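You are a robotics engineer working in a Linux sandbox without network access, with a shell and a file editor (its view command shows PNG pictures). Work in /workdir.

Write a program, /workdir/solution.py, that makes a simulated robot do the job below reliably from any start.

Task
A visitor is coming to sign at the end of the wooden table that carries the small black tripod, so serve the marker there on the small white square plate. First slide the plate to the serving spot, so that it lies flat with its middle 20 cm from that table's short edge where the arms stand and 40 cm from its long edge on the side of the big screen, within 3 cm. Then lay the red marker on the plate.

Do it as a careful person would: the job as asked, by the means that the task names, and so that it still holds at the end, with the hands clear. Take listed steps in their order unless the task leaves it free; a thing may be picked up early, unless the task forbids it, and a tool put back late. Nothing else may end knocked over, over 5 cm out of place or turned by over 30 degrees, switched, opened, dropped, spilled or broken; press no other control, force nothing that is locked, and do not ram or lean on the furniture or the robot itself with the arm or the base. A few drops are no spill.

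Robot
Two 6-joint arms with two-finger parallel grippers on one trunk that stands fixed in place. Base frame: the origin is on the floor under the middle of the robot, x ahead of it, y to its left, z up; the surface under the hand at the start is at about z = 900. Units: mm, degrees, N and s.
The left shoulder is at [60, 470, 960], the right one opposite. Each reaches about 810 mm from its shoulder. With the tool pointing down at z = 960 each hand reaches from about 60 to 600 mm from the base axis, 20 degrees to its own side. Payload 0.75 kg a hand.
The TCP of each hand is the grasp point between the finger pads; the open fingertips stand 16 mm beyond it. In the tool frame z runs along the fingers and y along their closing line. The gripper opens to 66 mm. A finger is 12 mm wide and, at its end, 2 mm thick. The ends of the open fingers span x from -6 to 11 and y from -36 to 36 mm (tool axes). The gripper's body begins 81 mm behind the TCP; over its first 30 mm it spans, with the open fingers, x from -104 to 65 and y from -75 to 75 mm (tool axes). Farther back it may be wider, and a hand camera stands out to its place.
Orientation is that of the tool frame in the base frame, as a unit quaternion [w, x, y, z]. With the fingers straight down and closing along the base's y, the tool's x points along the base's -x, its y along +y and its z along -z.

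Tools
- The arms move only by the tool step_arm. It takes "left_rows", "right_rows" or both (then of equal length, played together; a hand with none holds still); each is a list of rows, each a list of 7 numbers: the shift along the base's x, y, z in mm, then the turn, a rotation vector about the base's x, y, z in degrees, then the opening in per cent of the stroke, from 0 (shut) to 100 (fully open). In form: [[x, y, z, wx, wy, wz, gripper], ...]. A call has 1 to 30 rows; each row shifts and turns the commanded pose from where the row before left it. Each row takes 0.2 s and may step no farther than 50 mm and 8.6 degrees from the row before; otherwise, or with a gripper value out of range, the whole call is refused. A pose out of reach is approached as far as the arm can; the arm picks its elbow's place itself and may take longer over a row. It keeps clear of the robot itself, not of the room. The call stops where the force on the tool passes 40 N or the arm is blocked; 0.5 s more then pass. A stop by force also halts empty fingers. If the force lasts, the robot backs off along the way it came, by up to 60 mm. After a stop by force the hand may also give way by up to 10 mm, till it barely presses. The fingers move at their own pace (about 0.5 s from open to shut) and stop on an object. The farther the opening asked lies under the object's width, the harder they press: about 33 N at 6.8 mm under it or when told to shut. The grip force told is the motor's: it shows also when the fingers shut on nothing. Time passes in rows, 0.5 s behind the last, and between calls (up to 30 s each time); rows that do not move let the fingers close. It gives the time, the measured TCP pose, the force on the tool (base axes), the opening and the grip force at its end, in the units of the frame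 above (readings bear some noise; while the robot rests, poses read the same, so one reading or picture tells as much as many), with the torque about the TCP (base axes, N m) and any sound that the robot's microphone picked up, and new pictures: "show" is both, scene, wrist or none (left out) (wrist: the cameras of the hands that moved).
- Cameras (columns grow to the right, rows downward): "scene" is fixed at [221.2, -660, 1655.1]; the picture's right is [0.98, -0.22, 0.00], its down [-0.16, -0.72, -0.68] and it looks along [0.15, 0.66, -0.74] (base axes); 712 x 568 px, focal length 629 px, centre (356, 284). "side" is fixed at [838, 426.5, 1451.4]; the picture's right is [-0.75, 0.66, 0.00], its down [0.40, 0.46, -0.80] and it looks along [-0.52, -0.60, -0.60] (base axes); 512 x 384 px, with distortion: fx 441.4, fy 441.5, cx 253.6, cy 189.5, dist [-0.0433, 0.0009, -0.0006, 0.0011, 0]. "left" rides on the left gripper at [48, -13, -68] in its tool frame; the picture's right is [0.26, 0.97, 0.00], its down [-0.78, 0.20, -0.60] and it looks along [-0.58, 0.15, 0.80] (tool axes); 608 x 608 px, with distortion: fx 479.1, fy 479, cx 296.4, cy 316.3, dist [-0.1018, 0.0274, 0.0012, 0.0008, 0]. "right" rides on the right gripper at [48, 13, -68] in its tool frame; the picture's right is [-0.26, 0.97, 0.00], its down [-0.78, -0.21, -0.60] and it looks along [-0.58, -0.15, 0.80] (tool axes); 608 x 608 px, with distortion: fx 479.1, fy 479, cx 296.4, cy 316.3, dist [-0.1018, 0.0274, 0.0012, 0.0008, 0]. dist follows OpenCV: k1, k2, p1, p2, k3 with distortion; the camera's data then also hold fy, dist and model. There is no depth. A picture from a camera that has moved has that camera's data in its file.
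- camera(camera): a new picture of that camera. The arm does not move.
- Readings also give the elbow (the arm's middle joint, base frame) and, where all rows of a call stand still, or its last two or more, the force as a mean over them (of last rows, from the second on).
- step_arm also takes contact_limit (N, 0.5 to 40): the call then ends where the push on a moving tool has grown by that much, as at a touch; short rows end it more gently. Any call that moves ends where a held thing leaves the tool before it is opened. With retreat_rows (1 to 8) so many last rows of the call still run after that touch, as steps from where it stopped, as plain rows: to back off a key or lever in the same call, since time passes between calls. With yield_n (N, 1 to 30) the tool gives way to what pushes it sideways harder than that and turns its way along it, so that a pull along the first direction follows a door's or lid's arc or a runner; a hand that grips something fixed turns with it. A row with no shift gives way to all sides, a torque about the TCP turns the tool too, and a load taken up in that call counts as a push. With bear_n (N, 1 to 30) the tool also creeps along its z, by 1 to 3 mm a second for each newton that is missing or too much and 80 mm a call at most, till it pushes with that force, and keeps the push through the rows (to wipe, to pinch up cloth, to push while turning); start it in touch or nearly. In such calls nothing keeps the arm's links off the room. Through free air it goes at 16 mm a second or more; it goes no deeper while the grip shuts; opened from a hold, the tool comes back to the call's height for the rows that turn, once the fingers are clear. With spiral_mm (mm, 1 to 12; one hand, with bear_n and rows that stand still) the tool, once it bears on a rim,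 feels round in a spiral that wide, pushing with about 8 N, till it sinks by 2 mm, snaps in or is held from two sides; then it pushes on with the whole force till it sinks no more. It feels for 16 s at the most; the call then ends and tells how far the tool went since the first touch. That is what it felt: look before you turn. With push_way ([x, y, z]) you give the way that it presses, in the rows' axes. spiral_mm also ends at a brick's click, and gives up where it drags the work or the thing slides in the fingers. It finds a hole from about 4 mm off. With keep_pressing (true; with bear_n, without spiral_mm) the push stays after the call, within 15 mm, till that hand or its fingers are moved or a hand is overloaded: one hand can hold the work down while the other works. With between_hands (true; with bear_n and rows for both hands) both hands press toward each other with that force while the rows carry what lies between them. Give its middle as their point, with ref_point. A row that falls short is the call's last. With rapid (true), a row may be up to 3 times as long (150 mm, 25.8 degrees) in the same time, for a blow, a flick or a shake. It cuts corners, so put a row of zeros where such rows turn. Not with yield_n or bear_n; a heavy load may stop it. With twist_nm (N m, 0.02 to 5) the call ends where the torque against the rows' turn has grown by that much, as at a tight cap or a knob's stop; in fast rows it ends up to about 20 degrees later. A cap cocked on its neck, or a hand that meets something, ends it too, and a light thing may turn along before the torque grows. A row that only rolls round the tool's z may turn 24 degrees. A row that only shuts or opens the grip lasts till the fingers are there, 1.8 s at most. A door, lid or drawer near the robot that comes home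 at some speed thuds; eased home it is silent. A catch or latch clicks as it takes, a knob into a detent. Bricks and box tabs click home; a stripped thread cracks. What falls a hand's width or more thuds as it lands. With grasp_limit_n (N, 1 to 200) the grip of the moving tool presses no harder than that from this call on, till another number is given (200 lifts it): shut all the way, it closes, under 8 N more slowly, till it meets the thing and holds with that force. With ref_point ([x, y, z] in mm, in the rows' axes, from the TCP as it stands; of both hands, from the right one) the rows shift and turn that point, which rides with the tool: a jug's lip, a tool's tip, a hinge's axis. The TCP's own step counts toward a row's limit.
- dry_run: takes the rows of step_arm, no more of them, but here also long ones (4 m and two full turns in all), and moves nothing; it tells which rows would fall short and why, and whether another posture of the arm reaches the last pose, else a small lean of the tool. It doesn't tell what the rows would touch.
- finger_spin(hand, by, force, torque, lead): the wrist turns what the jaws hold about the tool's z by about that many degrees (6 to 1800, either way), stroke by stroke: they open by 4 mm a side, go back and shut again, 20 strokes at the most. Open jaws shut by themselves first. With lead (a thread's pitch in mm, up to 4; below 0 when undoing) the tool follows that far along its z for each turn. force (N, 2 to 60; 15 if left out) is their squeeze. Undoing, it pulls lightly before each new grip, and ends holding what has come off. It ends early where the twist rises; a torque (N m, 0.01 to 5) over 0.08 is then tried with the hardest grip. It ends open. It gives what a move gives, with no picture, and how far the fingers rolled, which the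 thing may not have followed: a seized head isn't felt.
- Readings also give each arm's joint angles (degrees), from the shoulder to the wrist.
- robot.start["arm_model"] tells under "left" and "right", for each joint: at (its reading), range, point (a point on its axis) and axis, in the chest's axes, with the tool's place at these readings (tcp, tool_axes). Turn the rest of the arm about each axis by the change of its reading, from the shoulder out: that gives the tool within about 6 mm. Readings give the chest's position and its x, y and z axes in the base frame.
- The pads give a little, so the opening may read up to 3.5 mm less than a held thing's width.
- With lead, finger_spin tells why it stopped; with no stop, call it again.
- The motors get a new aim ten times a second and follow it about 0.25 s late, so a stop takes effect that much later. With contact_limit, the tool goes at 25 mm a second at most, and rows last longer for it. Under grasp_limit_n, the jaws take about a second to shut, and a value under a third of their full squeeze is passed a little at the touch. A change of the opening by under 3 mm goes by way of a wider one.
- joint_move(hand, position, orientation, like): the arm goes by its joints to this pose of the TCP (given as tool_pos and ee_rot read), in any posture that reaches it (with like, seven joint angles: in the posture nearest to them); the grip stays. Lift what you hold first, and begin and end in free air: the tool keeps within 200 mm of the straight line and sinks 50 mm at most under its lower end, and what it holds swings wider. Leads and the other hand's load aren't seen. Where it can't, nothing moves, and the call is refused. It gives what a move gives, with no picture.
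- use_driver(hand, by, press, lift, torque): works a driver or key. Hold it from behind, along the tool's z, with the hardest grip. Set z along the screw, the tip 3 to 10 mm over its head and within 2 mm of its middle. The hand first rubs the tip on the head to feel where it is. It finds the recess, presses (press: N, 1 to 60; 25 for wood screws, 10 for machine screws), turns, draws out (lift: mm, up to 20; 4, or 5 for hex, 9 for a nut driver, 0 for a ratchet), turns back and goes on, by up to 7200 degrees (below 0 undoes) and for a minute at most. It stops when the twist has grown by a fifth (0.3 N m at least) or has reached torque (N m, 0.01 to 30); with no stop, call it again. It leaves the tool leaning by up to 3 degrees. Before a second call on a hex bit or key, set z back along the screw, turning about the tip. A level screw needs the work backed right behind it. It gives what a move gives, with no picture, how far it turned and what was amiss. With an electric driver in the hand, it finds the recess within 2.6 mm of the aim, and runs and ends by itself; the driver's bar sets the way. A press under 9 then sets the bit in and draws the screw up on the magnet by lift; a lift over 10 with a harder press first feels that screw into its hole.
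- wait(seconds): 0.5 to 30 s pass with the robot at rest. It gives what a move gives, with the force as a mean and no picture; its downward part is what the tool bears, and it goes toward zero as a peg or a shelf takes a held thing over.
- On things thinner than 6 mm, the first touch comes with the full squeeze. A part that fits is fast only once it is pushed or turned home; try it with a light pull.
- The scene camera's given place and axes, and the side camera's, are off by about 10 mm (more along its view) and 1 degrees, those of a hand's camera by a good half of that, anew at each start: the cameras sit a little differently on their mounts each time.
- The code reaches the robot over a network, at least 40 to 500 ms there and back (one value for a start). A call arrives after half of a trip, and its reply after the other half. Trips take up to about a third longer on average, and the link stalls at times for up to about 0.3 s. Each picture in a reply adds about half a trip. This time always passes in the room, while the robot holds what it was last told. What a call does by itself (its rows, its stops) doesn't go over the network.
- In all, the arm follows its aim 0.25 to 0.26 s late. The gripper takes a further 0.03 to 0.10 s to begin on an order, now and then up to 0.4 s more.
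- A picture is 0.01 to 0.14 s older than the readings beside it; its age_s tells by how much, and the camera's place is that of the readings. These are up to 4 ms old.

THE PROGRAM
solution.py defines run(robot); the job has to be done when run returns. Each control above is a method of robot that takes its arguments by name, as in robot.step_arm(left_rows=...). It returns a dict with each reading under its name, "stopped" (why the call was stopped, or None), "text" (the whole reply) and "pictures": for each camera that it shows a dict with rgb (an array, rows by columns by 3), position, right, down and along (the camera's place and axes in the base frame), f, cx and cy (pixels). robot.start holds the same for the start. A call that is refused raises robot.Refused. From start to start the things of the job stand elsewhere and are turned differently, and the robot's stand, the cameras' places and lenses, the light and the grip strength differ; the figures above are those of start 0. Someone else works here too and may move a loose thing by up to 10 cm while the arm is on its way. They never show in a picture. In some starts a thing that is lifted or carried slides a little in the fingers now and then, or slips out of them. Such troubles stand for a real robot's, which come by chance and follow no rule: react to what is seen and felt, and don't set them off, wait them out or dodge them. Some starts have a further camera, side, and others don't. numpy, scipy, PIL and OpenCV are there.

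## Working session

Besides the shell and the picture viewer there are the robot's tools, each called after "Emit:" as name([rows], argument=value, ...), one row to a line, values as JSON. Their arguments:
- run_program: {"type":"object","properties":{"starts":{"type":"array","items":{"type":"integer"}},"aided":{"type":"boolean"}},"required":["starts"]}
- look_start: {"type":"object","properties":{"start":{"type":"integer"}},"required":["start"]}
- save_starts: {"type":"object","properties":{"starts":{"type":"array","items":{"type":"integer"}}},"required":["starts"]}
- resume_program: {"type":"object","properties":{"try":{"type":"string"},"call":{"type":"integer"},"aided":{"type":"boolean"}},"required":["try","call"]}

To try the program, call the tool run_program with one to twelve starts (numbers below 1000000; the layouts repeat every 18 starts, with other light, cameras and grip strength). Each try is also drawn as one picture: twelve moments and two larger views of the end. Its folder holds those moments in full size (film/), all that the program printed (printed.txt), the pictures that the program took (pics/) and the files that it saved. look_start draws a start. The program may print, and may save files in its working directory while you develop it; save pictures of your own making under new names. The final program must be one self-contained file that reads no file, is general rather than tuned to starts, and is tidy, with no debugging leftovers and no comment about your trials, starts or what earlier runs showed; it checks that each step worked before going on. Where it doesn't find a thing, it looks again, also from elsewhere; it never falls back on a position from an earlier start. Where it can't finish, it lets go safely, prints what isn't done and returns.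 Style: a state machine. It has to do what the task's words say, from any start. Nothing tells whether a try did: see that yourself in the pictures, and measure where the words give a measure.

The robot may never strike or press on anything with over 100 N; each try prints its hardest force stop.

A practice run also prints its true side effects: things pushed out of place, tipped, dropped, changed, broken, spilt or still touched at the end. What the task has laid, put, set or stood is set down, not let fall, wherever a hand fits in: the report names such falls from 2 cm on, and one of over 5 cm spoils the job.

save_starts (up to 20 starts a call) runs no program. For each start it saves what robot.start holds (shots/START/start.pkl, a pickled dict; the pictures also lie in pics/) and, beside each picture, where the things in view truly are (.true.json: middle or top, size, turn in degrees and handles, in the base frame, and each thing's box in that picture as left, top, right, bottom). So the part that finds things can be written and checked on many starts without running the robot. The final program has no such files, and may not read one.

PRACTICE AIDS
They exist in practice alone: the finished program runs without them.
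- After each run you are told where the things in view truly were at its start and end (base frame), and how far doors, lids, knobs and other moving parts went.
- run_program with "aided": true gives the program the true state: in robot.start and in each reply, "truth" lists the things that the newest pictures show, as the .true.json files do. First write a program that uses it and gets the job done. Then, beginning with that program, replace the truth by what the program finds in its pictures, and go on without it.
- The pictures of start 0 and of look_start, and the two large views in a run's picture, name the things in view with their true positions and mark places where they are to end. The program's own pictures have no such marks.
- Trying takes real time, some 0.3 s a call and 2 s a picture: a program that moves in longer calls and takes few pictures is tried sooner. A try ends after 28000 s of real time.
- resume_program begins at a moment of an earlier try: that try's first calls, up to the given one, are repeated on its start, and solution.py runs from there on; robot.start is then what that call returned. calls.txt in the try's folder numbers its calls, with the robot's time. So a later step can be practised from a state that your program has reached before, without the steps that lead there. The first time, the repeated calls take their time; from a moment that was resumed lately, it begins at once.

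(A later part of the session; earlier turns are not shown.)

```bash
cd /workdir && sed -n 1,560p solution.py
```

```text
"""Slide the white plate to the serving spot, then lay the red marker on it.

The fixed cameras measure the table, the plate and the marker; the hand cameras guide the fingers
over the last centimetres. Lengths are in mm and angles in degrees, in the robot's base frame.
"""
from collections import Counter, namedtuple
from itertools import product

import cv2
import numpy as np
from scipy.optimize import least_squares
from scipy.spatial.transform import Rotation

# The job: the spot lies this far from the table's short edge at the robot and from its long edge
# on the side of the big screen, which is the robot's right.
FROM_NEAR_EDGE, FROM_SCREEN_EDGE = 200.0, 400.0
PLATE_AIM = 12.0          # a plate farther off than this is slid once more
PLATE_TOLERANCE = 23.0    # leaves the rest of the allowed 30 mm to the cameras' error
MARKER_TOLERANCE = 22.0   # from the plate's middle

# The things.
TABLE_Z = 900.0
PLATE_SIDE, PLATE_THICKNESS = 95.0, 6.0
PLATE_Z = TABLE_Z + PLATE_THICKNESS
BARREL_LENGTH, CAP_LENGTH, MARKER_RADIUS = 90.0, 30.0, 7.5
MARKER_HALF = (BARREL_LENGTH + CAP_LENGTH) / 2
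CLUTTER_HEIGHT = 42.0
SEARCH_AREA = ((120.0, 960.0), (-680.0, 520.0))   # x range, y range

# The robot. The toe is the fingertips' lowest corner when the hand leans, in tool axes.
SHOULDER = {"left": np.array([60.0, 470.0, 960.0]), "right": np.array([60.0, -470.0, 960.0])}
SIDE = {"left": 1, "right": -1}
EASY_REACH, FULL_REACH = 552.0, 596.0   # from the shoulder to the wrist
WRIST_TO_TCP = 200.0
MAX_LEAN = 48                           # any more, and the hand's camera nears the table
SLIDE_LEAN = 36                         # any more, and the fingertips may skid on the plate
FULL_OPENING = 66.0
FIRM_GRIP, LIGHT_GRIP, FULL_GRIP = 15, 2, 200   # limits of the squeeze, in N
PRESS = 2                                       # on the plate or the table, in N
TOE = np.array([10.0, 0.0, 16.0])
UP = np.array([0.0, 0.0, 1.0])

Plate = namedtuple("Plate", "centre yaw")
Marker = namedtuple("Marker", "centre yaw ends")   # yaw runs from cap to tail; ends of the barrel
Sighting = namedtuple("Sighting", "view near_edge screen_edge plate marker")


# -------------------------------------------------------------------------------- geometry


def direction(angle):
    return np.array([np.cos(np.radians(angle)), np.sin(np.radians(angle))])


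def bearing(vector):
    return float(np.degrees(np.arctan2(vector[1], vector[0])))


def wrap(angle, period=360.0):
    return (angle + period / 2) % period - period / 2


def distance(a, b):
    """Distance as seen from above."""
    return float(np.linalg.norm(np.asarray(a)[:2] - np.asarray(b)[:2]))


def at_height(xy, z):
    xy = np.asarray(xy, float)[..., :2]
    return np.concatenate([xy, np.broadcast_to(z, xy.shape[:-1])[..., None]], -1)


def grid(x_range, y_range, step):
    xs, ys = np.arange(*x_range, step), np.arange(*y_range, step)
    return np.stack(np.meshgrid(xs, ys, indexing="ij"), -1)


def around(point, radius):
    return tuple((c - radius, c + radius) for c in point[:2])


def main_axes(points):
    """The mean of the points and their directions of spread, the widest first."""
    middle = points.mean(0)
    return middle, np.linalg.svd(points - middle, full_matrices=False)[2]


def turned(rotation_vector):
    return Rotation.from_rotvec(rotation_vector, degrees=True).as_matrix()


def turn_between(axes, aim):
    return Rotation.from_matrix(aim @ axes.T).as_rotvec(degrees=True)


def middle_of(marker):
    """The marker's point of balance, between the middle of the whole and that of the barrel."""
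    return marker.centre + CAP_LENGTH / 4 * direction(marker.yaw)


def attitude(heading, lean):
    """Tool axes for fingers that close level and lean from straight down toward the heading."""
    (ch, sh), (cl, sl) = direction(heading), direction(lean)
    return np.array([[-cl * ch, -sh, sl * ch], [-cl * sh, ch, sl * sh], [-sl, 0.0, -cl]])


# ---------------------------------------------------------------------------------- seeing


class View:
    """One picture with the place of its camera."""

    def __init__(self, name, picture):
        self.name = name
        self.rgb = np.asarray(picture["rgb"], np.float32) + 1
        self.position = np.array(picture["position"], float)
        self.axes = np.array([picture[k] for k in ("right", "down", "along")], float).T
        self.focal = np.array([picture["f"], picture.get("fy", picture["f"])], float)
        self.middle = np.array([picture["cx"], picture["cy"]], float)
        self.dist = np.array(picture.get("dist", np.zeros(5)), float)
        self.wood_warmth, self.wood_light = self._wood_colour()

    def _wood_colour(self):
        rgb = self.rgb[::4, ::4].reshape(-1, 3)
        total = rgb.sum(1)
        warmth = (rgb[:, 0] - rgb[:, 2]) / total
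        wood = (total > 0.6 * np.percentile(total, 97)) & (warmth > 0.1)
        if wood.mean() < 0.02:
            return 0.2, float(np.percentile(total, 90))
        return float(np.median(warmth[wood])), float(np.median(total[wood]))

    def correct(self, change):
        """Shifts the camera by change[:3] and turns it by change[3:]."""
        self.position = self.position + change[:3]
        self.axes = turned(change[3:]) @ self.axes

    def pixels(self, points):
        local = (points - self.position) @ self.axes
        depth = np.maximum(local[..., 2], 1e-3)
        x, y = local[..., 0] / depth, local[..., 1] / depth
        outside = x * x + y * y > 1.5
        x, y = np.where(outside, 0, x), np.where(outside, 0, y)
        r2 = x * x + y * y
        k1, k2, p1, p2, k3 = self.dist
        radial = 1 + r2 * (k1 + r2 * (k2 + r2 * k3))
        bent = np.stack([x * radial + 2 * p1 * x * y + p2 * (r2 + 2 * x * x),
                         y * radial + 2 * p2 * x * y + p1 * (r2 + 2 * y * y)], -1)
        return np.where(outside[..., None], -10.0, bent * self.focal + self.middle)

    def colours(self, cells, z):
        """The colours of a two-dimensional array of places at one height, and which are seen."""
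        uv = self.pixels(at_height(cells, z)).astype(np.float32)
        height, width = self.rgb.shape[:2]
        seen = np.all((uv >= 1) & (uv <= [width - 2, height - 2]), -1)
        rgb = cv2.remap(self.rgb, uv[..., 0], uv[..., 1], cv2.INTER_LINEAR,
                        borderMode=cv2.BORDER_REPLICATE)
        return rgb, seen

    def shades(self, cells, z):
        """Warmth (red over blue) and lightness, both 1 on average wood, and which are seen."""
        rgb, seen = self.colours(cells, z)
        total = rgb.sum(-1)
        warmth = (rgb[..., 0] - rgb[..., 2]) / total
        return warmth / self.wood_warmth, total / self.wood_light, seen

    def red(self, cells, z):
        rgb, seen = self.colours(cells, z)
        r, g, b = np.moveaxis(rgb, -1, 0)
        return seen & (r > 1.6 * g) & (r - g > 30) & (abs(g - b) < 0.22 * (r - b))

    def white_and_other(self, cells, z):
        """How much each place is plate and how much it is not; hidden places are neither."""
        warmth, light, seen = self.shades(cells, z)
        shown = (seen & (light > 0.5) & ~self.red(cells, z)).astype(np.float32)
        white = shown * np.clip((0.7 - warmth) / 0.3, 0, 1) * np.clip((light - 0.5) / 0.2, 0, 1)
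        return white, shown - white


def square_masks(yaw, step):
    """Masks of the plate's face and of a band round it."""
    reach = step * np.ceil(0.9 * PLATE_SIDE / step)
    cells = grid(*around((step / 4, step / 4), reach + step / 4), step)
    out = np.maximum(abs(cells @ direction(yaw)), abs(cells @ direction(yaw + 90))) - PLATE_SIDE / 2
    face = np.clip(0.5 - out / step, 0, 1)
    band = np.clip(0.5 - (out - 14) / step, 0, 1) - face
    return face / face.sum(), band / face.sum()


def find_plate(view, area=SEARCH_AREA):
    """Fits a white square that has wood round it. A part of it may be hidden."""
    step = 3.0
    cells = grid(*area, step)
    images = view.white_and_other(cells, PLATE_Z)
    best = None
    for yaw in range(0, 90, 5):
        sums = [cv2.filter2D(image, -1, mask, borderType=cv2.BORDER_CONSTANT)
                for image, mask in product(images, square_masks(yaw, step))]
        white_face, white_band, other_face, other_band = sums
        score = white_face - 2 * other_face - 2 * white_band + 0.3 * other_band
        k = np.unravel_index(np.argmax(score), score.shape)
        if best is None or score[k] > best[0]:
            best = score[k], Plate(cells[k], float(yaw)), [s[k] for s in sums]
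    _, plate, (white_face, white_band, other_face, other_band) = best
    if white_face < 0.45 or other_face > 0.3 * white_face or white_band > 0.5 * other_band:
        return None
    return plate


def plate_outline(view, plate):
    """Points on each of the plate's four sides, as this view shows them."""
    sides = []
    across = np.arange(-12.0, 12.1, 0.5)
    for yaw in plate.yaw + np.arange(0, 360, 90):
        out, along = direction(yaw), direction(yaw + 90)
        rim = plate.centre + out * PLATE_SIDE / 2 + np.arange(-32.0, 33, 4)[:, None] * along
        faces_camera = (view.position[:2] - rim[0]) @ out > 0
        z = PLATE_Z - faces_camera * PLATE_THICKNESS / 2
        warmth, light, seen = view.shades(rim[:, None] + across[:, None] * out, z)
        inner, outer = warmth[:, :8].mean(1), warmth[:, -8:].mean(1)
        clear = seen.all(1) & (light.min(1) > 0.4) & (outer - inner > 0.3)
        white = (outer[:, None] - warmth) / np.maximum(outer - inner, 0.3)[:, None]
        offset = across[0] - 0.25 + 0.5 * np.clip(2 * white - 0.5, 0, 1).sum(1)
        sides.append(at_height(rim + offset[:, None] * out, z)[clear])
    return sides


def find_marker(view, area=SEARCH_AREA, rests_on=TABLE_Z):
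    """Finds the red barrel, and which of its ends bears the black cap."""
    step, z = 1.5, rests_on + MARKER_RADIUS
    cells = grid(*area, step)
    red = cv2.morphologyEx(view.red(cells, z).astype(np.uint8), cv2.MORPH_CLOSE, np.ones((3, 3)))
    _, labels, stats, _ = cv2.connectedComponentsWithStats(red)
    for k in 1 + np.argsort(-stats[1:, cv2.CC_STAT_AREA])[:4]:
        spots = cells[labels == k]
        if len(spots) * step ** 2 < 300:
            break
        middle, (axis, side) = main_axes(spots)
        along, across = (spots - middle) @ axis, (spots - middle) @ side
        if not 7 < np.sqrt(12) * across.std() < 32 or np.sum(abs(across) < 3) < 20:
            continue
        ends = middle + np.percentile(along[abs(across) < 3], [0.5, 99.5])[:, None] * axis
        outward = np.arange(6.0, 20, 2)[:, None] * axis
        _, light, seen = view.shades(np.stack([ends[0] - outward, ends[1] + outward]), z)
        darkness = np.where(seen, light < 0.4, 0.5).mean(1)
        if darkness[1] > darkness[0]:
            ends, axis, seen = ends[::-1], -axis, seen[::-1]
        # The outline belongs to the barrel's skin, not to its axis: undo that parallax.
        to_camera = view.position - at_height(ends, z)
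        ahead = to_camera[:, :2] @ axis
        shift = ahead * MARKER_RADIUS / np.sqrt((to_camera ** 2).sum(1) - ahead ** 2)
        ends = ends + np.array([shift[0], -abs(shift[1])])[:, None] * axis
        whole = seen[:, 0]
        shortest = 0.7 if whole.all() else 0.45
        if not whole.any() or not shortest < distance(*ends) / BARREL_LENGTH < 1.3:
            continue
        centres = ends + np.array([[MARKER_HALF - CAP_LENGTH], [-MARKER_HALF]]) * axis
        return Marker(centres[whole].mean(0), bearing(axis), ends if whole.all() else None)
    return None


def find_edge(view, outward):
    """Points on the straight edge of the table top that faces about this bearing, or None."""
    step, strip, gap = 2.0, 3, 30
    centre, span = np.mean(SEARCH_AREA, 1), np.ptp(SEARCH_AREA, axis=1) / 2
    depth, length = abs(direction(outward)) @ span, abs(direction(outward + 90)) @ span
    local = grid((-0.2 * depth, depth), (-length, length), step)[:, ::4]
    inner, outer = slice(None, -2 * strip), slice(2 * strip, None)
    best = None
    for angle in outward + np.arange(-12.0, 12.1, 1.0):
        cells = centre + local[..., :1] * direction(angle) + local[..., 1:] * direction(angle + 90)
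        warmth, light, seen = view.shades(cells, TABLE_Z)
        wood = seen & (warmth > 0.55) & (light > 0.7)
        changes = (warmth[outer] < 0.6 * warmth[inner]) | (light[outer] < 0.85 * light[inner])
        wood_beyond = np.cumsum(wood[::-1], 0)[::-1][strip + gap:]
        wood_beyond = np.pad(wood_beyond, ((0, gap - strip), (0, 0)))
        ends = wood[inner] & seen[outer] & changes & (wood_beyond < 15)
        score = np.convolve(ends.sum(1) - (wood_beyond > 40).sum(1), np.ones(5) / 5, "same")
        k = int(np.argmax(score))
        if best is None or score[k] > best[0]:
            best = score[k], cells[k + strip][ends[k]], direction(angle)
    score, points, out = best
    points = trace_edge(view, points, out) if score >= 12 else None
    if points is None:
        return None
    # From outside, the slab's darker side shows as well: the top ends at the inner step.
    slant = (view.position[:2] - points.mean(0)) @ out / (view.position[2] - TABLE_Z)
    if slant > 0.05:
        inward = np.arange(2.0, 75 * slant + 12)
        light = view.shades(points[:, None] - inward[:, None] * out, TABLE_Z)[1]
        gain = np.median(light[:, 8:] / light[:, :-8], 0)
        peak = int(np.argmax(gain))
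        if peak > 0 and gain[peak] > 1.12:
            points = trace_edge(view, points - inward[peak + 4] * out, out)
    return None if points is None else at_height(points, TABLE_Z)


def trace_edge(view, points, out):
    """Moves points onto the nearest step in colour and keeps those that lie on one line."""
    if len(points) < 12:
        return None
    across = np.arange(-7.0, 7.1, 0.5)
    rgb, _ = view.colours(points[:, None] + across[:, None] * out, TABLE_Z)
    change = np.linalg.norm(rgb[:, 4:] - rgb[:, :-4], axis=-1) ** 4 + 1e-6
    kept = points = points + (change @ across[2:-2] / change.sum(1))[:, None] * out
    for limit in (4.0, 2.5, 1.5):
        middle, (_, normal) = main_axes(kept)
        kept = points[abs((points - middle) @ normal) < limit]
        if len(kept) < 12:
            return None
    return kept


def mount_error(view, tcp, axes, opening):
    """How far a hand camera sits from its stated place, in tool axes, judged by where it sees
    the two fingertips. None unless both stand out clearly."""
    dark = cv2.GaussianBlur(view.rgb.sum(2), (0, 0), 1.0) < 0.5 * view.wood_light
    _, labels = cv2.connectedComponents(dark.astype(np.uint8))
    tips, found = [], []
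    for sign in (-1, 1):
        tip = tcp + axes @ (TOE + [0, sign * (opening / 2 + 1), 0])
        expected = view.pixels(tip)
        inside = view.pixels(tip + axes @ [-4, 2 * sign, -14])
        column, row = np.clip(inside, 0, np.array(dark.shape[::-1]) - 1).astype(int)
        finger = np.argwhere(dark & (labels == labels[row, column]))[:, ::-1]
        finger = finger[np.linalg.norm(finger - expected, axis=1) < 120]
        if len(finger) == 0:
            return None
        forward = (expected - inside) / np.linalg.norm(expected - inside) + [0, -1]
        tips.append(tip)
        found.append(finger[np.argmax(finger @ forward)])
    fit = least_squares(lambda shift: (view.pixels(np.array(tips) - shift) - found).ravel(),
                        np.zeros(3))
    if abs(fit.fun).max() > 6 or np.linalg.norm(fit.x) > 18:
        return None
    return axes.T @ fit.x


def line_ends(points):
    """Two points that stand for a straight run of points."""
    middle, axes = main_axes(points)
    return middle + np.std((points - middle) @ axes[0]) * np.array([[-1.0], [1.0]]) * axes[0]


def solve_survey(sightings):
    """Corrects the cameras until they agree on one square-cornered table, one square plate and
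    one marker. Returns the serving spot and each camera's correction, or None."""
    near = [s.near_edge for s in sightings if s.near_edge is not None]
    screen = [s.screen_edge for s in sightings if s.screen_edge is not None]
    plates = [s.plate for s in sightings if s.plate]
    markers = [s.marker for s in sightings if s.marker]
    if not (near and screen and plates):
        return None
    marker = markers[0] if markers else Marker(np.zeros(2), 0.0, None)
    # Unknowns: x, y and turn of the spot, of the plate and of the marker; then for each view a
    # shift, a turn and how much blur swells the plate.
    of_spot, of_plate, of_marker = range(3)
    guess = np.r_[near[0][:, 0].mean() + FROM_NEAR_EDGE, screen[0][:, 1].mean() + FROM_SCREEN_EDGE,
                  0.0, plates[0].centre, plates[0].yaw, marker.centre, marker.yaw,
                  np.zeros(7 * len(sightings))]
    spread = [np.full(9, 300.0)]
    # A measurement says: these points lie so far from that thing's middle, along this bearing.
    measurements = []
    for k, (view, near_edge, screen_edge, plate, pen) in enumerate(sightings):
        spread.append([6, 6, 6, 2, 2, 2, 0.6] if view.name in SHOULDER
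                      else [10, 10, 10, 0.8, 0.8, 0.8, 0.6])
        found = []
        if near_edge is not None:
            found.append((line_ends(near_edge), of_spot, 180, FROM_NEAR_EDGE, 1.0))
        if screen_edge is not None:
            found.append((line_ends(screen_edge), of_spot, -90, FROM_SCREEN_EDGE, 1.0))
        if plate:
            first = 90 * round((plate.yaw - plates[0].yaw) / 90)
            found += [(line_ends(points), of_plate, first + 90 * side, PLATE_SIDE / 2, 0.6)
                      for side, points in enumerate(plate_outline(view, plate)) if len(points) >= 6]
        if pen and pen.ends is not None and abs(wrap(pen.yaw - marker.yaw)) < 30:
            ends = at_height(pen.ends, TABLE_Z + MARKER_RADIUS)
            found += [(ends, of_marker, 90, 0.0, 1.5),
                      (ends[:1], of_marker, 0, CAP_LENGTH - MARKER_HALF, 3.0),
                      (ends[1:], of_marker, 0, MARKER_HALF, 3.0)]
        measurements += [(k, *point, *rest) for points, *rest in found for point in points]
    spread, rows = np.concatenate(spread), np.array(measurements)
    which, points, thing = rows[:, 0].astype(int), rows[:, 1:4], rows[:, 4].astype(int)
    turn, offset, error = rows[:, 5:].T
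    cameras = np.array([s.view.position for s in sightings])[which]

    def misfit(unknown):
        pose, change = unknown[:9].reshape(3, 3)[thing], unknown[9:].reshape(-1, 7)[which]
        origin = cameras + change[:, :3]
        rays = Rotation.from_rotvec(change[:, 3:6], degrees=True).apply(points - cameras)
        hits = origin + rays * ((points[:, 2] - origin[:, 2]) / rays[:, 2])[:, None]
        reached = ((hits[:, :2] - pose[:, :2]) * direction(pose[:, 2] + turn).T).sum(1)
        off = (reached - offset - change[:, 6] * (thing == of_plate)) / error
        return np.r_[off / (1 + (off / 3) ** 2) ** 0.25, (unknown - guess) / spread]

    fit = least_squares(misfit, guess, x_scale="jac")
    if fit.cost > 45:
        return None
    return fit.x[:2], {s.view.name: c[:6] for s, c in zip(sightings, fit.x[9:].reshape(-1, 7))}


# -------------------------------------------------------------------------------- planning

Hold = namedtuple("Hold", "hand heading lean opening")
Slide = namedtuple("Slide", "hold route")
Pick = namedtuple("Pick", "hold toe lay_heading")


class Clutter:
    """How far each place on the table is from the dark things that stand on it."""
    STEP, MARGIN = 3.0, 30.0

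    def __init__(self, views, marker):
        cells = grid(*SEARCH_AREA, self.STEP)
        shown = np.zeros(cells.shape[:2], bool)
        free = shown.copy()
        for view in views:
            _, light, seen = view.shades(cells, TABLE_Z + 5)
            dark = cv2.dilate((seen & (light < 0.5)).astype(np.uint8), np.ones((3, 3))) > 0
            shown |= seen
            free |= seen & ~dark
        if marker:
            along, across = ((cells - marker.centre) @ direction(marker.yaw + a) for a in (0, 90))
            free |= (abs(along) < MARKER_HALF + 12) & (abs(across) < MARKER_RADIUS + 10)
        self.room = self.STEP * cv2.distanceTransform((free | ~shown).astype(np.uint8),
                                                      cv2.DIST_L2, 5)

    def gaps(self, balls):
        """Clearance of balls (x, y, z, radius) from the clutter."""
        index = np.rint((balls[:, :2] - np.array(SEARCH_AREA)[:, 0]) / self.STEP).astype(int)
        beside = self.room[tuple(np.clip(index, 0, np.array(self.room.shape) - 1).T)]
        above = balls[:, 2] - TABLE_Z - CLUTTER_HEIGHT
        return np.where(above > 0, np.hypot(beside, above), beside) - balls[:, 3]

    def crowding(self, balls):
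        """0 for balls that keep well clear, 1 for each that just touches."""
        return float(np.sum(np.clip(1 - self.gaps(balls) / self.MARGIN, 0, None) ** 2))


def hand_balls(hold, toe):
    """Balls round the low parts of a hand: camera, mount, fingers and the ends of their rail."""
    half, camera = hold.opening / 2, -14 * SIDE[hold.hand]
    finger = [(5, half + 2, 12, 5), (8, half + 6, -8, 12), (14, half + 10, -36, 18),
              (10, 58, -96, 22)]
    balls = np.array([(53, camera, -75, 15), (50, camera, -100, 15), (-80, 0, -110, 30)] +
                     [(x, sign * y, z, r) for x, y, z, r in finger for sign in (-1, 1)], float)
    balls[:, :3] = toe + (balls[:, :3] - TOE) @ attitude(hold.heading, hold.lean).T
    return balls


def shoulder_to_wrist(hand, toe, aim):
    return toe - aim @ (TOE + [0, 0, WRIST_TO_TCP]) - SHOULDER[hand]


def nearest_reached(hand, toe, aim, limit=FULL_REACH):
    """The place itself, or the nearest at that height that the arm reaches. Only close to the
    table may the arm stretch to the limit."""
    arm = shoulder_to_wrist(hand, toe, aim)
    reach = np.interp(toe[2] - TABLE_Z, [40, 100], [max(limit, EASY_REACH), EASY_REACH])
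    excess = np.linalg.norm(arm[:2]) - np.sqrt(reach ** 2 - arm[2] ** 2)
    return toe - at_height(max(excess, 0.0) * direction(bearing(arm)), 0.0)


def strain(hold, toe):
    """How awkward a place is: a nearly stretched arm moves coarsely and takes its own friction
    for a blow. Infinite out of reach."""
    arm = shoulder_to_wrist(hold.hand, toe, attitude(hold.heading, hold.lean))
    if (np.linalg.norm(arm) > FULL_REACH or np.linalg.norm(arm[:2]) < 170
            or abs(wrap(hold.heading - bearing(arm))) > 105):
        return np.inf
    return (max(np.linalg.norm(arm) - EASY_REACH, 0.0) / 15) ** 3


def along_route(route, longest_step):
    """Evenly spaced places on each leg of a route, each with its share of the whole way."""
    places = [route[0]]
    for a, b in zip(route, route[1:]):
        places += list(np.linspace(a, b, int(distance(a, b) / longest_step) + 2)[1:])
    gone = np.cumsum([distance(a, b) + 1e-6 for a, b in zip(places, places[1:])])
    return list(zip(places[1:], gone / gone[-1]))


def plan_route(start, end, cost_at):
    """The cheapest way from start to end, straight or by one corner: its cost and its places.
    cost_at(place, share of the way) is the cost of passing there."""
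    options = []
    for corner in [(start + end) / 2] + [start + r * direction(a)
                                         for r in (20, 45, 90) for a in range(0, 360, 30)]:
        length = distance(start, corner) + distance(corner, end)
        cost = sum(cost_at(*step) for step in along_route([start, corner, end], 12.0))
        options.append((cost + length / 25, [start, corner, end]))
    return min(options, key=lambda option: option[0])


def plan_slide(clutter, plate, spot, max_lean):
    """Chooses the hand and its lean for pressing on the plate, and the plate's way. Where one
    arm does not reach both ends, the way ends short, for the other arm to take over."""
    start, spot = at_height(plate.centre, PLATE_Z), at_height(spot, PLATE_Z)
    options = []
    for hand, turn, lean in product(SHOULDER, range(-30, 31, 10), range(21, max_lean + 1, 3)):
        hold = Hold(hand, bearing(spot - SHOULDER[hand]) + turn, lean, 0.0)
        end = nearest_reached(hand, spot, attitude(hold.heading, lean), EASY_REACH + 10)
        cost = sum(strain(hold, toe + 20 * UP) + 2 * clutter.crowding(hand_balls(hold, toe))
                   for toe in (start, end))
        cost += lean / 10 + (turn / 20) ** 2 + np.sqrt(distance(end, spot))
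        options.append((cost, hold, end))
    cost, hold, end = min(options, key=lambda option: option[0])
    if cost == np.inf:
        return None
    rim = np.array([direction(plate.yaw + a) * PLATE_SIDE / 2 + direction(plate.yaw + a + 90) * s
                    for a in range(0, 360, 90) for s in np.arange(-3, 3) * PLATE_SIDE / 6])

    def cost_at(place, _):
        toe = at_height(place, PLATE_Z)
        load = np.column_stack([at_height(place + rim, PLATE_Z), np.zeros(len(rim))])
        return clutter.crowding(np.vstack([load, hand_balls(hold, toe)])) + 0.2 * strain(hold, toe)

    return Slide(hold, plan_route(start[:2], end[:2], cost_at)[1])


def plan_pick(clutter, marker, surface, goal, plate_yaw):
    """Chooses a grip on the barrel from which the marker can also be laid at the goal. At the
    edge of the arm's reach the fingers come down askew and turn the marker as they shut."""
    options = []
    for hand, lean in product(SHOULDER, range(15, MAX_LEAN + 1, 3)):
        lays = []
        for turn in range(-60, 61, 10):
            hold = Hold(hand, bearing(goal - SHOULDER[hand]) + turn, lean, 30.0)
            off_diagonal = wrap(hold.heading - plate_yaw - 45, 90)
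            lays.append(((turn / 45) ** 2 + (off_diagonal / 45) ** 2 + strain(hold, goal + 25 * UP)
                         + 3 * clutter.crowding(hand_balls(hold, goal)), hold.heading))
        lay_cost, lay_heading = min(lays)
        for flip, askew, tailward in product((0, 180), range(-35, 36, 5), (-20, 0, 10)):
            toe = at_height(middle_of(marker) + tailward * direction(marker.yaw), surface)
            hold = Hold(hand, wrap(marker.yaw + flip + askew), lean, FULL_OPENING)
            effort = lay_cost + strain(hold, toe + 25 * UP)
            if effort == np.inf:
                continue
            for opening in (FULL_OPENING, 54.0, 42.0):
                hold = hold._replace(opening=opening)
                along, across = abs(direction(askew))
                slack = opening / 2 * along - 15 * across - MARKER_RADIUS
                cost = (effort + ((lean - 21) / 20) ** 2 + (askew / 20) ** 2 + (tailward / 15) ** 2
                        + (10 / max(slack, 1.0)) ** 2 + 8 * clutter.crowding(hand_balls(hold, toe)))
                options.append((cost, Pick(hold, toe, lay_heading)))
    return min(options, key=lambda option: option[0])[1] if options else None


def plan_carry(clutter, marker, pick, goal):
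    """Toe places and headings that take the held marker to the goal, as low as is safe."""
    turn = wrap(pick.lay_heading - pick.hold.heading)
    askew = wrap(pick.hold.heading - marker.yaw, 180)
    grip = middle_of(marker) - pick.toe[:2]

    def toe_to_middle(share):
        return np.linalg.norm(grip) * direction(bearing(grip) + askew + share * turn)

    options = []
    for z in TABLE_Z + np.array([30.0, 36.0, 42.0]):

        def cost_at(place, share):
```

```bash
cd /workdir && sed -n 560,1100p solution.py
```

```text
        def cost_at(place, share):
            hold = pick.hold._replace(heading=pick.hold.heading + share * turn, opening=15.0)
            toe = at_height(place, z)
            middle = place + toe_to_middle(share)
            load = [(*(middle + s * direction(hold.heading)), z, MARKER_RADIUS)
                    for s in np.linspace(-MARKER_HALF, MARKER_HALF, 7) * 1.1]
            return (clutter.crowding(np.vstack([load, hand_balls(hold, toe)]))
                    + 0.2 * strain(hold, toe))

        cost, route = plan_route(pick.toe[:2], goal[:2] - toe_to_middle(1.0), cost_at)
        options.append((cost + (z - TABLE_Z) / 8, z, route))
    _, z, route = min(options, key=lambda option: option[:2])
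    return [(at_height(place, z), pick.hold.heading + share * turn)
            for place, share in [(route[0], 0.0)] + along_route(route, 80.0)]


def resting_places(hand, cameras, targets):
    """Toe places and headings for an idle hand, those that hide the targets least first.
    From the last two in the list below, its camera overlooks the table."""
    options = []
    for rank, (inward, out, up) in enumerate([(35, 320, 160), (0, 320, 160), (-40, 320, 160),
                                              (20, 400, 190), (50, 400, 190)]):
        heading = -SIDE[hand] * inward
        toe = at_height(SHOULDER[hand][:2] + out * direction(heading), TABLE_Z + up)
        wrist = toe + 215 * UP
        elbow = at_height(SHOULDER[hand], wrist[2])
        balls = [(toe + 30 * UP, 60), (toe + 115 * UP, 120)]
        balls += [(elbow + share * (wrist - elbow), 75) for share in (0.4, 0.6, 0.8, 1.0)]
        hiding = 0.0
        for camera, target, (centre, radius) in product(cameras, targets, balls):
            sight = at_height(target, TABLE_Z) - camera
            miss = np.linalg.norm(np.cross(centre - camera, sight)) / np.linalg.norm(sight)
            hiding += max(0.0, radius + 30 - miss)
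        options.append((hiding + 10 * rank, rank, toe, heading))
    return [option[2:] for option in sorted(options)]


# ---------------------------------------------------------------------------------- moving


class Linkage:
    """The joints of one arm."""

    def __init__(self, model, chest):
        self.zero, self.hinges = np.array(model["at"], float), np.array(model["axis"], float)
        self.points, self.tcp = np.add(chest, model["point"]), np.add(chest, model["tcp"])
        self.axes = np.array(model["tool_axes"], float).T

    def pose(self, angles):
        """The TCP and the tool's axes at these joint angles."""
        turns = turned(self.hinges * (angles - self.zero)[:, None])
        tcp, axes = self.tcp, self.axes
        for point, turn in zip(self.points[::-1], turns[::-1]):
            tcp, axes = point + turn @ (tcp - point), turn @ axes
        return tcp, axes

    def angles(self, toe, aim, near):
        """The joint angles, close to the given ones, that put the toe there."""

        def miss(angles):
            tcp, axes = self.pose(angles)
            return np.r_[tcp + axes @ TOE - toe, 200 * (axes - aim).ravel(), 0.01 * (angles - near)]

        return least_squares(miss, near, method="lm").x

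    @staticmethod
    def slack(angles):
        """How far friction makes each joint trail its command, either way. The shoulder's grows
        as the arm leans out."""
        return np.array([0.15, 0.88 + 0.008 * angles[1], 0.0, 0.5, 0.18, 0.2, 0.22])


def step_between(pose, other):
    return np.r_[other[0] - pose[0], turn_between(pose[1], other[1])]


class Arm:
    """One arm. Its joints are soft, so each move starts from where the toe is read to be."""
    TRAVEL_Z = TABLE_Z + 100

    def __init__(self, robot, hand, readings):
        self.robot, self.hand, self.readings = robot, hand, readings
        self.linkage = Linkage(robot.start["arm_model"][hand], robot.start["chest position"])
        self.lead = np.zeros(7)     # by how much the command is ahead of each joint
        self.aim = self.axes        # the tool axes that are wanted
        self.opening = FULL_OPENING
        self.touching = False
        self.mount = None           # the camera's mounting error, once measured

    @property
    def tcp(self):
        return np.array(self.readings[self.hand + "_tool_pos"], float)

    @property
    def axes(self):
        return Rotation.from_quat(np.roll(self.readings[self.hand + "_ee_rot"], -1)).as_matrix()

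    @property
    def toe(self):
        return self.tcp + self.axes @ TOE

    @property
    def angles(self):
        return np.array(self.readings[self.hand + "_joint angles"], float)

    @property
    def width(self):
        return float(self.readings[self.hand + "_grip_width"])

    @property
    def stretch(self):
        return float(np.linalg.norm(shoulder_to_wrist(self.hand, self.toe, self.axes)))

    def send(self, steps, **options):
        """Plays steps (shift and turn) at the present opening. False if the arm was stopped."""
        rows = [[*map(float, step), 100 * self.opening / FULL_OPENING] for step in steps]
        for first in range(0, len(rows), 30):
            reply = self.robot.step_arm(**{self.hand + "_rows": rows[first:first + 30]}, **options)
            self.readings.update(reply)
            if reply["stopped"]:
                print(f"The {self.hand} arm was stopped: {reply['stopped']}")
                self.lead = np.zeros(7)
                return False
        return True

    def glide(self, toe, pace):
        """Goes straight toward a place at pace mm a row, turning to the aim. Each joint's slack
        is taken up just before that joint has to move."""
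        start, axes = self.toe, self.axes
        turn = turn_between(axes, self.aim)
        count = int(max(np.linalg.norm(toe - start) / pace, np.linalg.norm(turn) / 5)) + 1
        way = [self.linkage.angles(start, axes, self.angles)] * 3
        for share in np.arange(1, count + 1) / count:
            aim = turned(share * turn) @ axes
            place = nearest_reached(self.hand, start + share * (toe - start), aim)
            way.append(self.linkage.angles(place, aim, way[-1]))
        way += way[-1:] * 2
        poses = [self.linkage.pose(way[0] + self.lead)]
        wanted, passed = self.lead, way[0]
        for angles, coming in zip(way[1:], way[3:] + way[-1:] * 2):
            moves, slack = abs(coming - passed) > 0.1, self.linkage.slack(angles)
            wanted = np.where(moves, np.sign(coming - passed) * slack, wanted)
            passed = np.where(moves, coming, passed)
            self.lead = self.lead + np.clip(wanted - self.lead, -slack, slack)
            poses.append(self.linkage.pose(angles + self.lead))
        return self.send([step_between(a, b) for a, b in zip(poses, poses[1:])])

    def move(self, toe, aim=None, pace=30.0, within=5.0):
        """Brings the toe to a place, or as near as the arm reaches. True if it got there.
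        Far stretched, the arm may stop at its own friction, and tries again."""
        self.aim = self.aim if aim is None else aim
        toe = nearest_reached(self.hand, toe, self.aim)
        for _ in range(3):
            stretched = self.stretch > EASY_REACH + 20
            if not self.glide(toe, pace) and not stretched:
                return False
            if np.linalg.norm(toe - self.toe) < within:
                break
        return np.linalg.norm(toe - self.toe) < within + 10

    def lift_off(self):
        """Lifts the toe from a surface by the shoulder alone, so that it does not drag."""
        shoulder, z = np.eye(7)[1], self.toe[2]
        step = step_between(self.linkage.pose(self.angles),
                            self.linkage.pose(self.angles - 0.5 * shoulder))
        self.touching = False
        for rows in [5] + [2] * 9:
            if not self.send([step] * rows + [np.zeros(6)]) or self.toe[2] > z + 6:
                break
        self.lead = -shoulder * self.linkage.slack(self.angles)

    def rise(self, z, pace=8.0):
        """Goes up without stretching any farther, unless the toe is that high already."""
        if self.touching:
            self.lift_off()
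        above = nearest_reached(self.hand, at_height(self.toe, z), self.aim, self.stretch - 2)
        return self.toe[2] > z - 8 or self.move(above, pace=pace, within=8.0)

    def travel(self, toe, aim):
        """Goes to a place by way of a height that clears the low things on the table."""
        return (self.rise(self.TRAVEL_Z, 20.0)
                and self.move(at_height(toe, max(toe[2], self.TRAVEL_Z)), aim, within=20.0))

    def bear(self, shift=(0.0, 0.0), rows=8):
        """Bears down lightly, and goes sideways meanwhile."""
        self.touching = True
        steps = [np.r_[shift, np.zeros(4)] / rows] * rows
        return self.send(steps, bear_n=PRESS, push_way=[0, 0, -1])

    def hover(self, place, height):
        """Comes down to a height over a place; while high, it stays a little short of it."""
        short = at_height(0.6 * max(height - 15, 0.0) * self.aim[:, 2], 0.0)
        return self.move(place + height * UP - short, pace=12.0 if height > 20 else 6.0, within=7.0)

    def touch(self, surface):
        """Sinks until it bears lightly. True if that is at the height of the surface."""
        for _ in range(10):
            before = self.toe[2]
            if not self.bear():
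                return False
            if before - self.toe[2] < 1.0 or self.toe[2] < surface - 15:
                break
        return abs(self.toe[2] - surface) < 15

    def grip(self, opening, squeeze, rows=2):
        self.opening = opening
        return self.send(np.zeros((rows, 6)), grasp_limit_n=squeeze)

    def holds_marker(self):
        return self.opening < MARKER_RADIUS and 8 < self.width < 2 * MARKER_RADIUS + 7

    def look(self):
        reply = self.robot.camera(camera=self.hand)
        view = View(self.hand, reply["pictures"][self.hand])
        if self.mount is None and self.width > 20:
            self.mount = mount_error(view, self.tcp, self.axes, self.width)
        if self.mount is not None:
            view.position = view.position + self.axes @ self.mount
        return view


def viewpoint(toe, aim):
    """Where the toe stands back so that the hand camera sees what lies at its goal."""
    return toe + aim @ [20.0, 0.0, -115.0]


def over_plate(view, place):
    """Whether the view shows the plate's face, lit or shaded, and little wood round this place."""
    cells = grid(*around(place, 20), 2.0)
    warmth, light, seen = view.shades(cells, PLATE_Z)
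    shown = seen & (light > 0.45) & ~view.red(cells, PLATE_Z)
    plate, wood = np.mean(shown & (warmth < 0.7)), np.mean(shown & (warmth >= 0.7))
    return plate > 0.1 and wood < 0.4 * plate


def marker_aside(view, arm):
    """How far to the left of the toe the barrel passes between the fingers, or None."""
    ahead, left = (direction(bearing(arm.axes[:, 1]) + a) for a in (-90, 0))
    local = grid((-12, 12), (-arm.width / 2, arm.width / 2), 1.0)
    cells = arm.toe[:2] + local[..., :1] * ahead + local[..., 1:] * left
    red = view.red(cells, arm.toe[2] + MARKER_RADIUS)
    return float(local[..., 1][red].mean()) if red.sum() > 100 else None


# --------------------------------------------------------------------------------- the job


class Job:
    """A state machine: each state is a method that returns the next one."""
    VIEW_HEIGHT, HOVER_HEIGHT, CREEP_HEIGHT = 47.0, 32.0, 11.0
    CLEAR_OPENING = 36.0
    TRIES = {"survey": 6, "look": 30, "search": 10, "reach_plate": 8, "reach_marker": 8}

    def __init__(self, robot):
        self.robot = robot
        readings = dict(robot.start)
        self.arms = {hand: Arm(robot, hand, readings) for hand in SHOULDER}
        self.cameras = {name: np.array(picture["position"], float)
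                        for name, picture in robot.start["pictures"].items()
                        if name not in SHOULDER}
        self.visits = Counter()
        self.corrections = {}
        self.spot = self.plate = self.marker = self.clutter = None
        self.plate_served = False
        self.slide_lean = SLIDE_LEAN
        self.marker_home = None         # where the marker last lay on the bare table
        self.arm = self.slide = self.pick = self.goal = self.lay_place = None

    def run(self):
        state = self.survey
        while state:
            self.visits[state.__name__] += 1
            if self.visits[state.__name__] > self.TRIES.get(state.__name__, np.inf):
                state = self.give_up
            try:
                state = state()
            except self.robot.Refused as refusal:
                print(f"A call was refused: {refusal}")
                state = self.give_up if state != self.give_up else None

    # Helpers.

    def fixed_views(self):
        views = [View(name, self.robot.camera(camera=name)["pictures"][name])
                 for name in self.cameras]
        for view in views:
            view.correct(self.corrections.get(view.name, np.zeros(6)))
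        return views

    def clear_hands(self, choice=0):
        """Takes the hands up and back, to where they hide the least (or the next best place)."""
        targets = [thing.centre for thing in (self.plate, self.marker) if thing]
        targets.append(np.mean(SEARCH_AREA, 1) if self.spot is None else self.spot)
        for arm in sorted(self.arms.values(), key=lambda arm: arm.toe[2]):
            places = resting_places(arm.hand, self.cameras.values(), targets)
            toe, heading = places[choice % len(places)]
            if np.linalg.norm(arm.toe - toe) > 30:
                arm.rise(arm.TRAVEL_Z, 20.0)
                arm.opening = FULL_OPENING
                arm.travel(toe, attitude(heading, 0))

    def hands_are_clear(self):
        return all(arm.toe[2] > arm.TRAVEL_Z - 20 for arm in self.arms.values())

    def locate(self):
        """Finds the plate and the marker, by the fixed cameras where they show them."""
        views = self.fixed_views() + [arm.look() for arm in self.arms.values()]

        def agreed(find):
            found = {view: find(view) for view in views}
            fixed = [t for view, t in found.items() if t and view.name in self.cameras]
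            things = fixed or [t for t in found.values() if t][:1]
            if not things or distance(things[0].centre, things[-1].centre) > 25:
                return None, found
            return things[0]._replace(centre=np.mean([t.centre for t in things], 0)), found

        self.plate, plates = agreed(find_plate)
        self.marker, markers = agreed(find_marker)
        if self.marker_on_plate():
            self.marker, markers = agreed(lambda view: find_marker(view, rests_on=PLATE_Z))
        elif self.marker and self.plate and not self.marker_on_plate(1.5 * PLATE_SIDE):
            self.marker_home = middle_of(self.marker)
        # A hand camera helps to map the clutter once it is lined up with the others.
        lined_up = [view for view in views if view.name in self.cameras]
        for view in views:
            shifts = [thing.centre - seen[view].centre for thing, seen
                      in ((self.plate, plates), (self.marker, markers)) if thing and seen[view]]
            if view.name in SHOULDER and shifts and np.linalg.norm(shifts[0]) < 45:
                view.position = view.position + at_height(np.mean(shifts, 0), 0.0)
                lined_up.append(view)
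        self.clutter = Clutter(lined_up, self.marker)

    def marker_on_plate(self, within=PLATE_SIDE / 2):
        return bool(self.plate and self.marker
                    and distance(middle_of(self.marker), self.plate.centre) < within)

    def plate_near(self, place):
        """The plate's middle as the fixed cameras show it past a hand, or None."""
        plates = [find_plate(view, around(place, 200)) for view in self.fixed_views()]
        return min((plate.centre for plate in plates if plate),
                   key=lambda centre: distance(centre, place), default=None)

    def plate_has_moved(self):
        centre = self.plate_near(self.plate.centre)
        return centre is not None and distance(centre, self.plate.centre) > PLATE_AIM

    def release(self, place):
        """Sets the held marker down in a light grip, in which it settles level without its cap
        being wrenched. The fingers open wide only once they can no longer drag the plate."""
        arm = self.arm
        arm.hover(place, self.CREEP_HEIGHT + 3)
        arm.grip(0.0, LIGHT_GRIP, rows=4)
        arm.touch(place[2])
        arm.grip(2 * MARKER_RADIUS + 4, LIGHT_GRIP)
        arm.grip(2 * MARKER_RADIUS + 9, FULL_GRIP)
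        arm.lift_off()
        arm.grip(self.CLEAR_OPENING, FULL_GRIP)
        arm.rise(place[2] + self.HOVER_HEIGHT, pace=6.0)

    # States.

    def survey(self):
        """Measures the table's corner, and with it the spot and the cameras' errors."""
        attempt = self.visits["survey"] - 1
        if attempt:
            self.clear_hands(attempt - 1)
        sightings = [Sighting(view, find_edge(view, 180), find_edge(view, -90),
                              find_plate(view), find_marker(view)) for view in self.fixed_views()]
        for arm in self.arms.values():
            view = arm.look()
            sightings.append(Sighting(view, None, None, find_plate(view), find_marker(view)))
        solved = solve_survey(sightings)
        if not solved:
            return self.survey
        self.spot, self.corrections = solved
        return self.look

    def look(self):
        """With the hands out of the way, sees how things lie."""
        self.clear_hands()
        self.locate()
        return self.choose

    def search(self):
        """Looks again with the arms elsewhere."""
        self.clear_hands(self.visits["search"])
        self.locate()
        return self.choose

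    def choose(self):
        """Takes up the first step that is not done. The marker is taken off a plate that has to
        be slid again."""
        if not self.plate or not self.hands_are_clear():
            return self.search
        settled = self.plate_served or self.visits["slide_plate"] >= 4
        self.plate_served = (distance(self.plate.centre, self.spot)
                             < (PLATE_TOLERANCE if settled else PLATE_AIM))
        if self.plate_served:
            if self.marker_on_plate(MARKER_TOLERANCE):
                return self.finish
            self.goal = at_height(self.plate.centre, PLATE_Z)
        elif self.marker_on_plate() and self.marker_home is not None:
            self.goal = at_height(self.marker_home, TABLE_Z)
        else:
            return self.reach_plate
        return self.reach_marker if self.marker else self.search

    def reach_plate(self):
        """Puts the shut fingertips on the plate's middle."""
        self.slide = plan_slide(self.clutter, self.plate, self.spot, self.slide_lean)
        if not self.slide:
            return self.search
        hold = self.slide.hold
        self.arm = arm = self.arms[hold.hand]
        aim, centre = attitude(hold.heading, hold.lean), self.plate.centre
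        if not arm.travel(viewpoint(at_height(centre, PLATE_Z), aim), aim):
            return self.look
        seen = find_plate(arm.look(), around(centre, 150))
        if not seen or distance(seen.centre, centre) > 40:
            return self.look
        arm.opening = hold.opening
        place = at_height(seen.centre, PLATE_Z)
        if (arm.hover(place, self.HOVER_HEIGHT) and over_plate(arm.look(), arm.toe)
                and arm.hover(place, self.CREEP_HEIGHT) and arm.touch(PLATE_Z)
                and over_plate(arm.look(), arm.toe)):
            return self.slide_plate
        return self.look

    def slide_plate(self):
        """Bears lightly on the plate and takes it along, correcting by what the cameras show."""
        arm, centre = self.arm, self.plate.centre
        _, corner, end = self.slide.route
        for place in (corner, end, end, end):
            length, offset = distance(place, centre), arm.toe[:2] - centre
            if length < 5:
                continue
            if not arm.bear(place - centre, rows=int(length / 6) + 3):
                break
            if not over_plate(arm.look(), arm.toe):
                self.slide_lean = max(self.slide.hold.lean - 6, 24)
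                break
            felt, seen = arm.toe[:2] - offset, self.plate_near(place)
            centre = felt if seen is None or distance(seen, felt) > 30 else seen
        arm.rise(PLATE_Z + self.HOVER_HEIGHT, pace=6.0)
        return self.look

    def reach_marker(self):
        """Brings the open fingers down on both sides of the barrel."""
        surface = PLATE_Z if self.marker_on_plate() else TABLE_Z
        self.pick = pick = plan_pick(self.clutter, self.marker, surface, self.goal, self.plate.yaw)
        if not pick:
            return self.search
        self.arm = arm = self.arms[pick.hold.hand]
        aim = attitude(pick.hold.heading, pick.hold.lean)
        arm.opening = pick.hold.opening
        if not arm.travel(viewpoint(pick.toe, aim), aim):
            return self.look
        place, along = pick.toe, direction(self.marker.yaw)
        for height in (self.VIEW_HEIGHT, self.HOVER_HEIGHT, self.CREEP_HEIGHT):
            seen = find_marker(arm.look(), around(self.marker.centre, 150), surface)
            if seen:
                if (distance(seen.centre, self.marker.centre) > 40
                        or abs(wrap(seen.yaw - self.marker.yaw, 180)) > 15):
                    return self.look
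                # The hand camera looks along the marker, and judges that distance but roughly.
                shift = seen.centre - self.marker.centre
                place = pick.toe + at_height(shift - 0.5 * (shift @ along) * along, 0.0)
            elif height == self.VIEW_HEIGHT:
                return self.look
            if not arm.hover(place, height):
                return self.look
        if not arm.touch(surface):
            return self.look
        aside = marker_aside(arm.look(), arm)
        if aside is None or abs(aside) > arm.width / 2 - MARKER_RADIUS or self.plate_has_moved():
            return self.look
        return self.grasp_marker

    def grasp_marker(self):
        """Shuts the fingers, and feels whether the barrel is between them."""
        arm = self.arm
        arm.grip(0.0, FIRM_GRIP, rows=4)
        self.pick = self.pick._replace(toe=at_height(arm.toe, self.pick.toe[2]))
        return self.carry_marker if arm.holds_marker() else self.put_back

    def carry_marker(self):
        """Carries it low, so that it could not fall far, until it hangs over its goal."""
        arm = self.arm
        (lifted, _), *route = plan_carry(self.clutter, self.marker, self.pick, self.goal)
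        self.lay_place = at_height(route[-1][0], self.goal[2])
        if not (arm.rise(lifted[2]) and arm.holds_marker()):
            return self.put_back
        for place, heading in route:
            aim = attitude(heading, self.pick.hold.lean)
            if not (arm.move(place, aim, pace=12.0, within=12.0) and arm.holds_marker()):
                return self.put_back
        return self.lay_marker

    def lay_marker(self):
        """Sets it down, if the plate is still under it."""
        arm = self.arm
        if self.plate_served and (self.plate_has_moved() or not over_plate(arm.look(), arm.toe)):
            return self.put_back
        self.release(self.lay_place)
        return self.look

    def put_back(self):
        """Sets the marker down where it lay, if it is still in the hand."""
        arm, (hold, place, _) = self.arm, self.pick
        if arm.holds_marker():
            arm.rise(place[2] + self.HOVER_HEIGHT)
            arm.move(place + self.HOVER_HEIGHT * UP, attitude(hold.heading, hold.lean), pace=12.0)
        if arm.holds_marker():
            self.release(place)
        else:
            arm.grip(self.CLEAR_OPENING, FULL_GRIP)
        return self.look

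    def finish(self):
        centre = self.plate.centre
        print(f"Done: the plate lies {distance(centre, self.spot):.0f} mm from the spot, the "
              f"marker {distance(middle_of(self.marker), centre):.0f} mm from its middle.")

    def give_up(self):
        """Says what is left undone, and lets go safely."""
        if not self.plate_served:
            print("Not done: the plate is not known to lie at the serving spot.")
        if not self.marker_on_plate(MARKER_TOLERANCE):
            print("Not done: the marker is not known to lie on the middle of the plate.")
        if self.arm and self.arm.holds_marker():
            self.release(at_height(self.arm.toe, TABLE_Z))
        self.clear_hands()
        if not self.hands_are_clear():
            print("Not done: a hand is still near the table.")


def run(robot):
    Job(robot).run()
```

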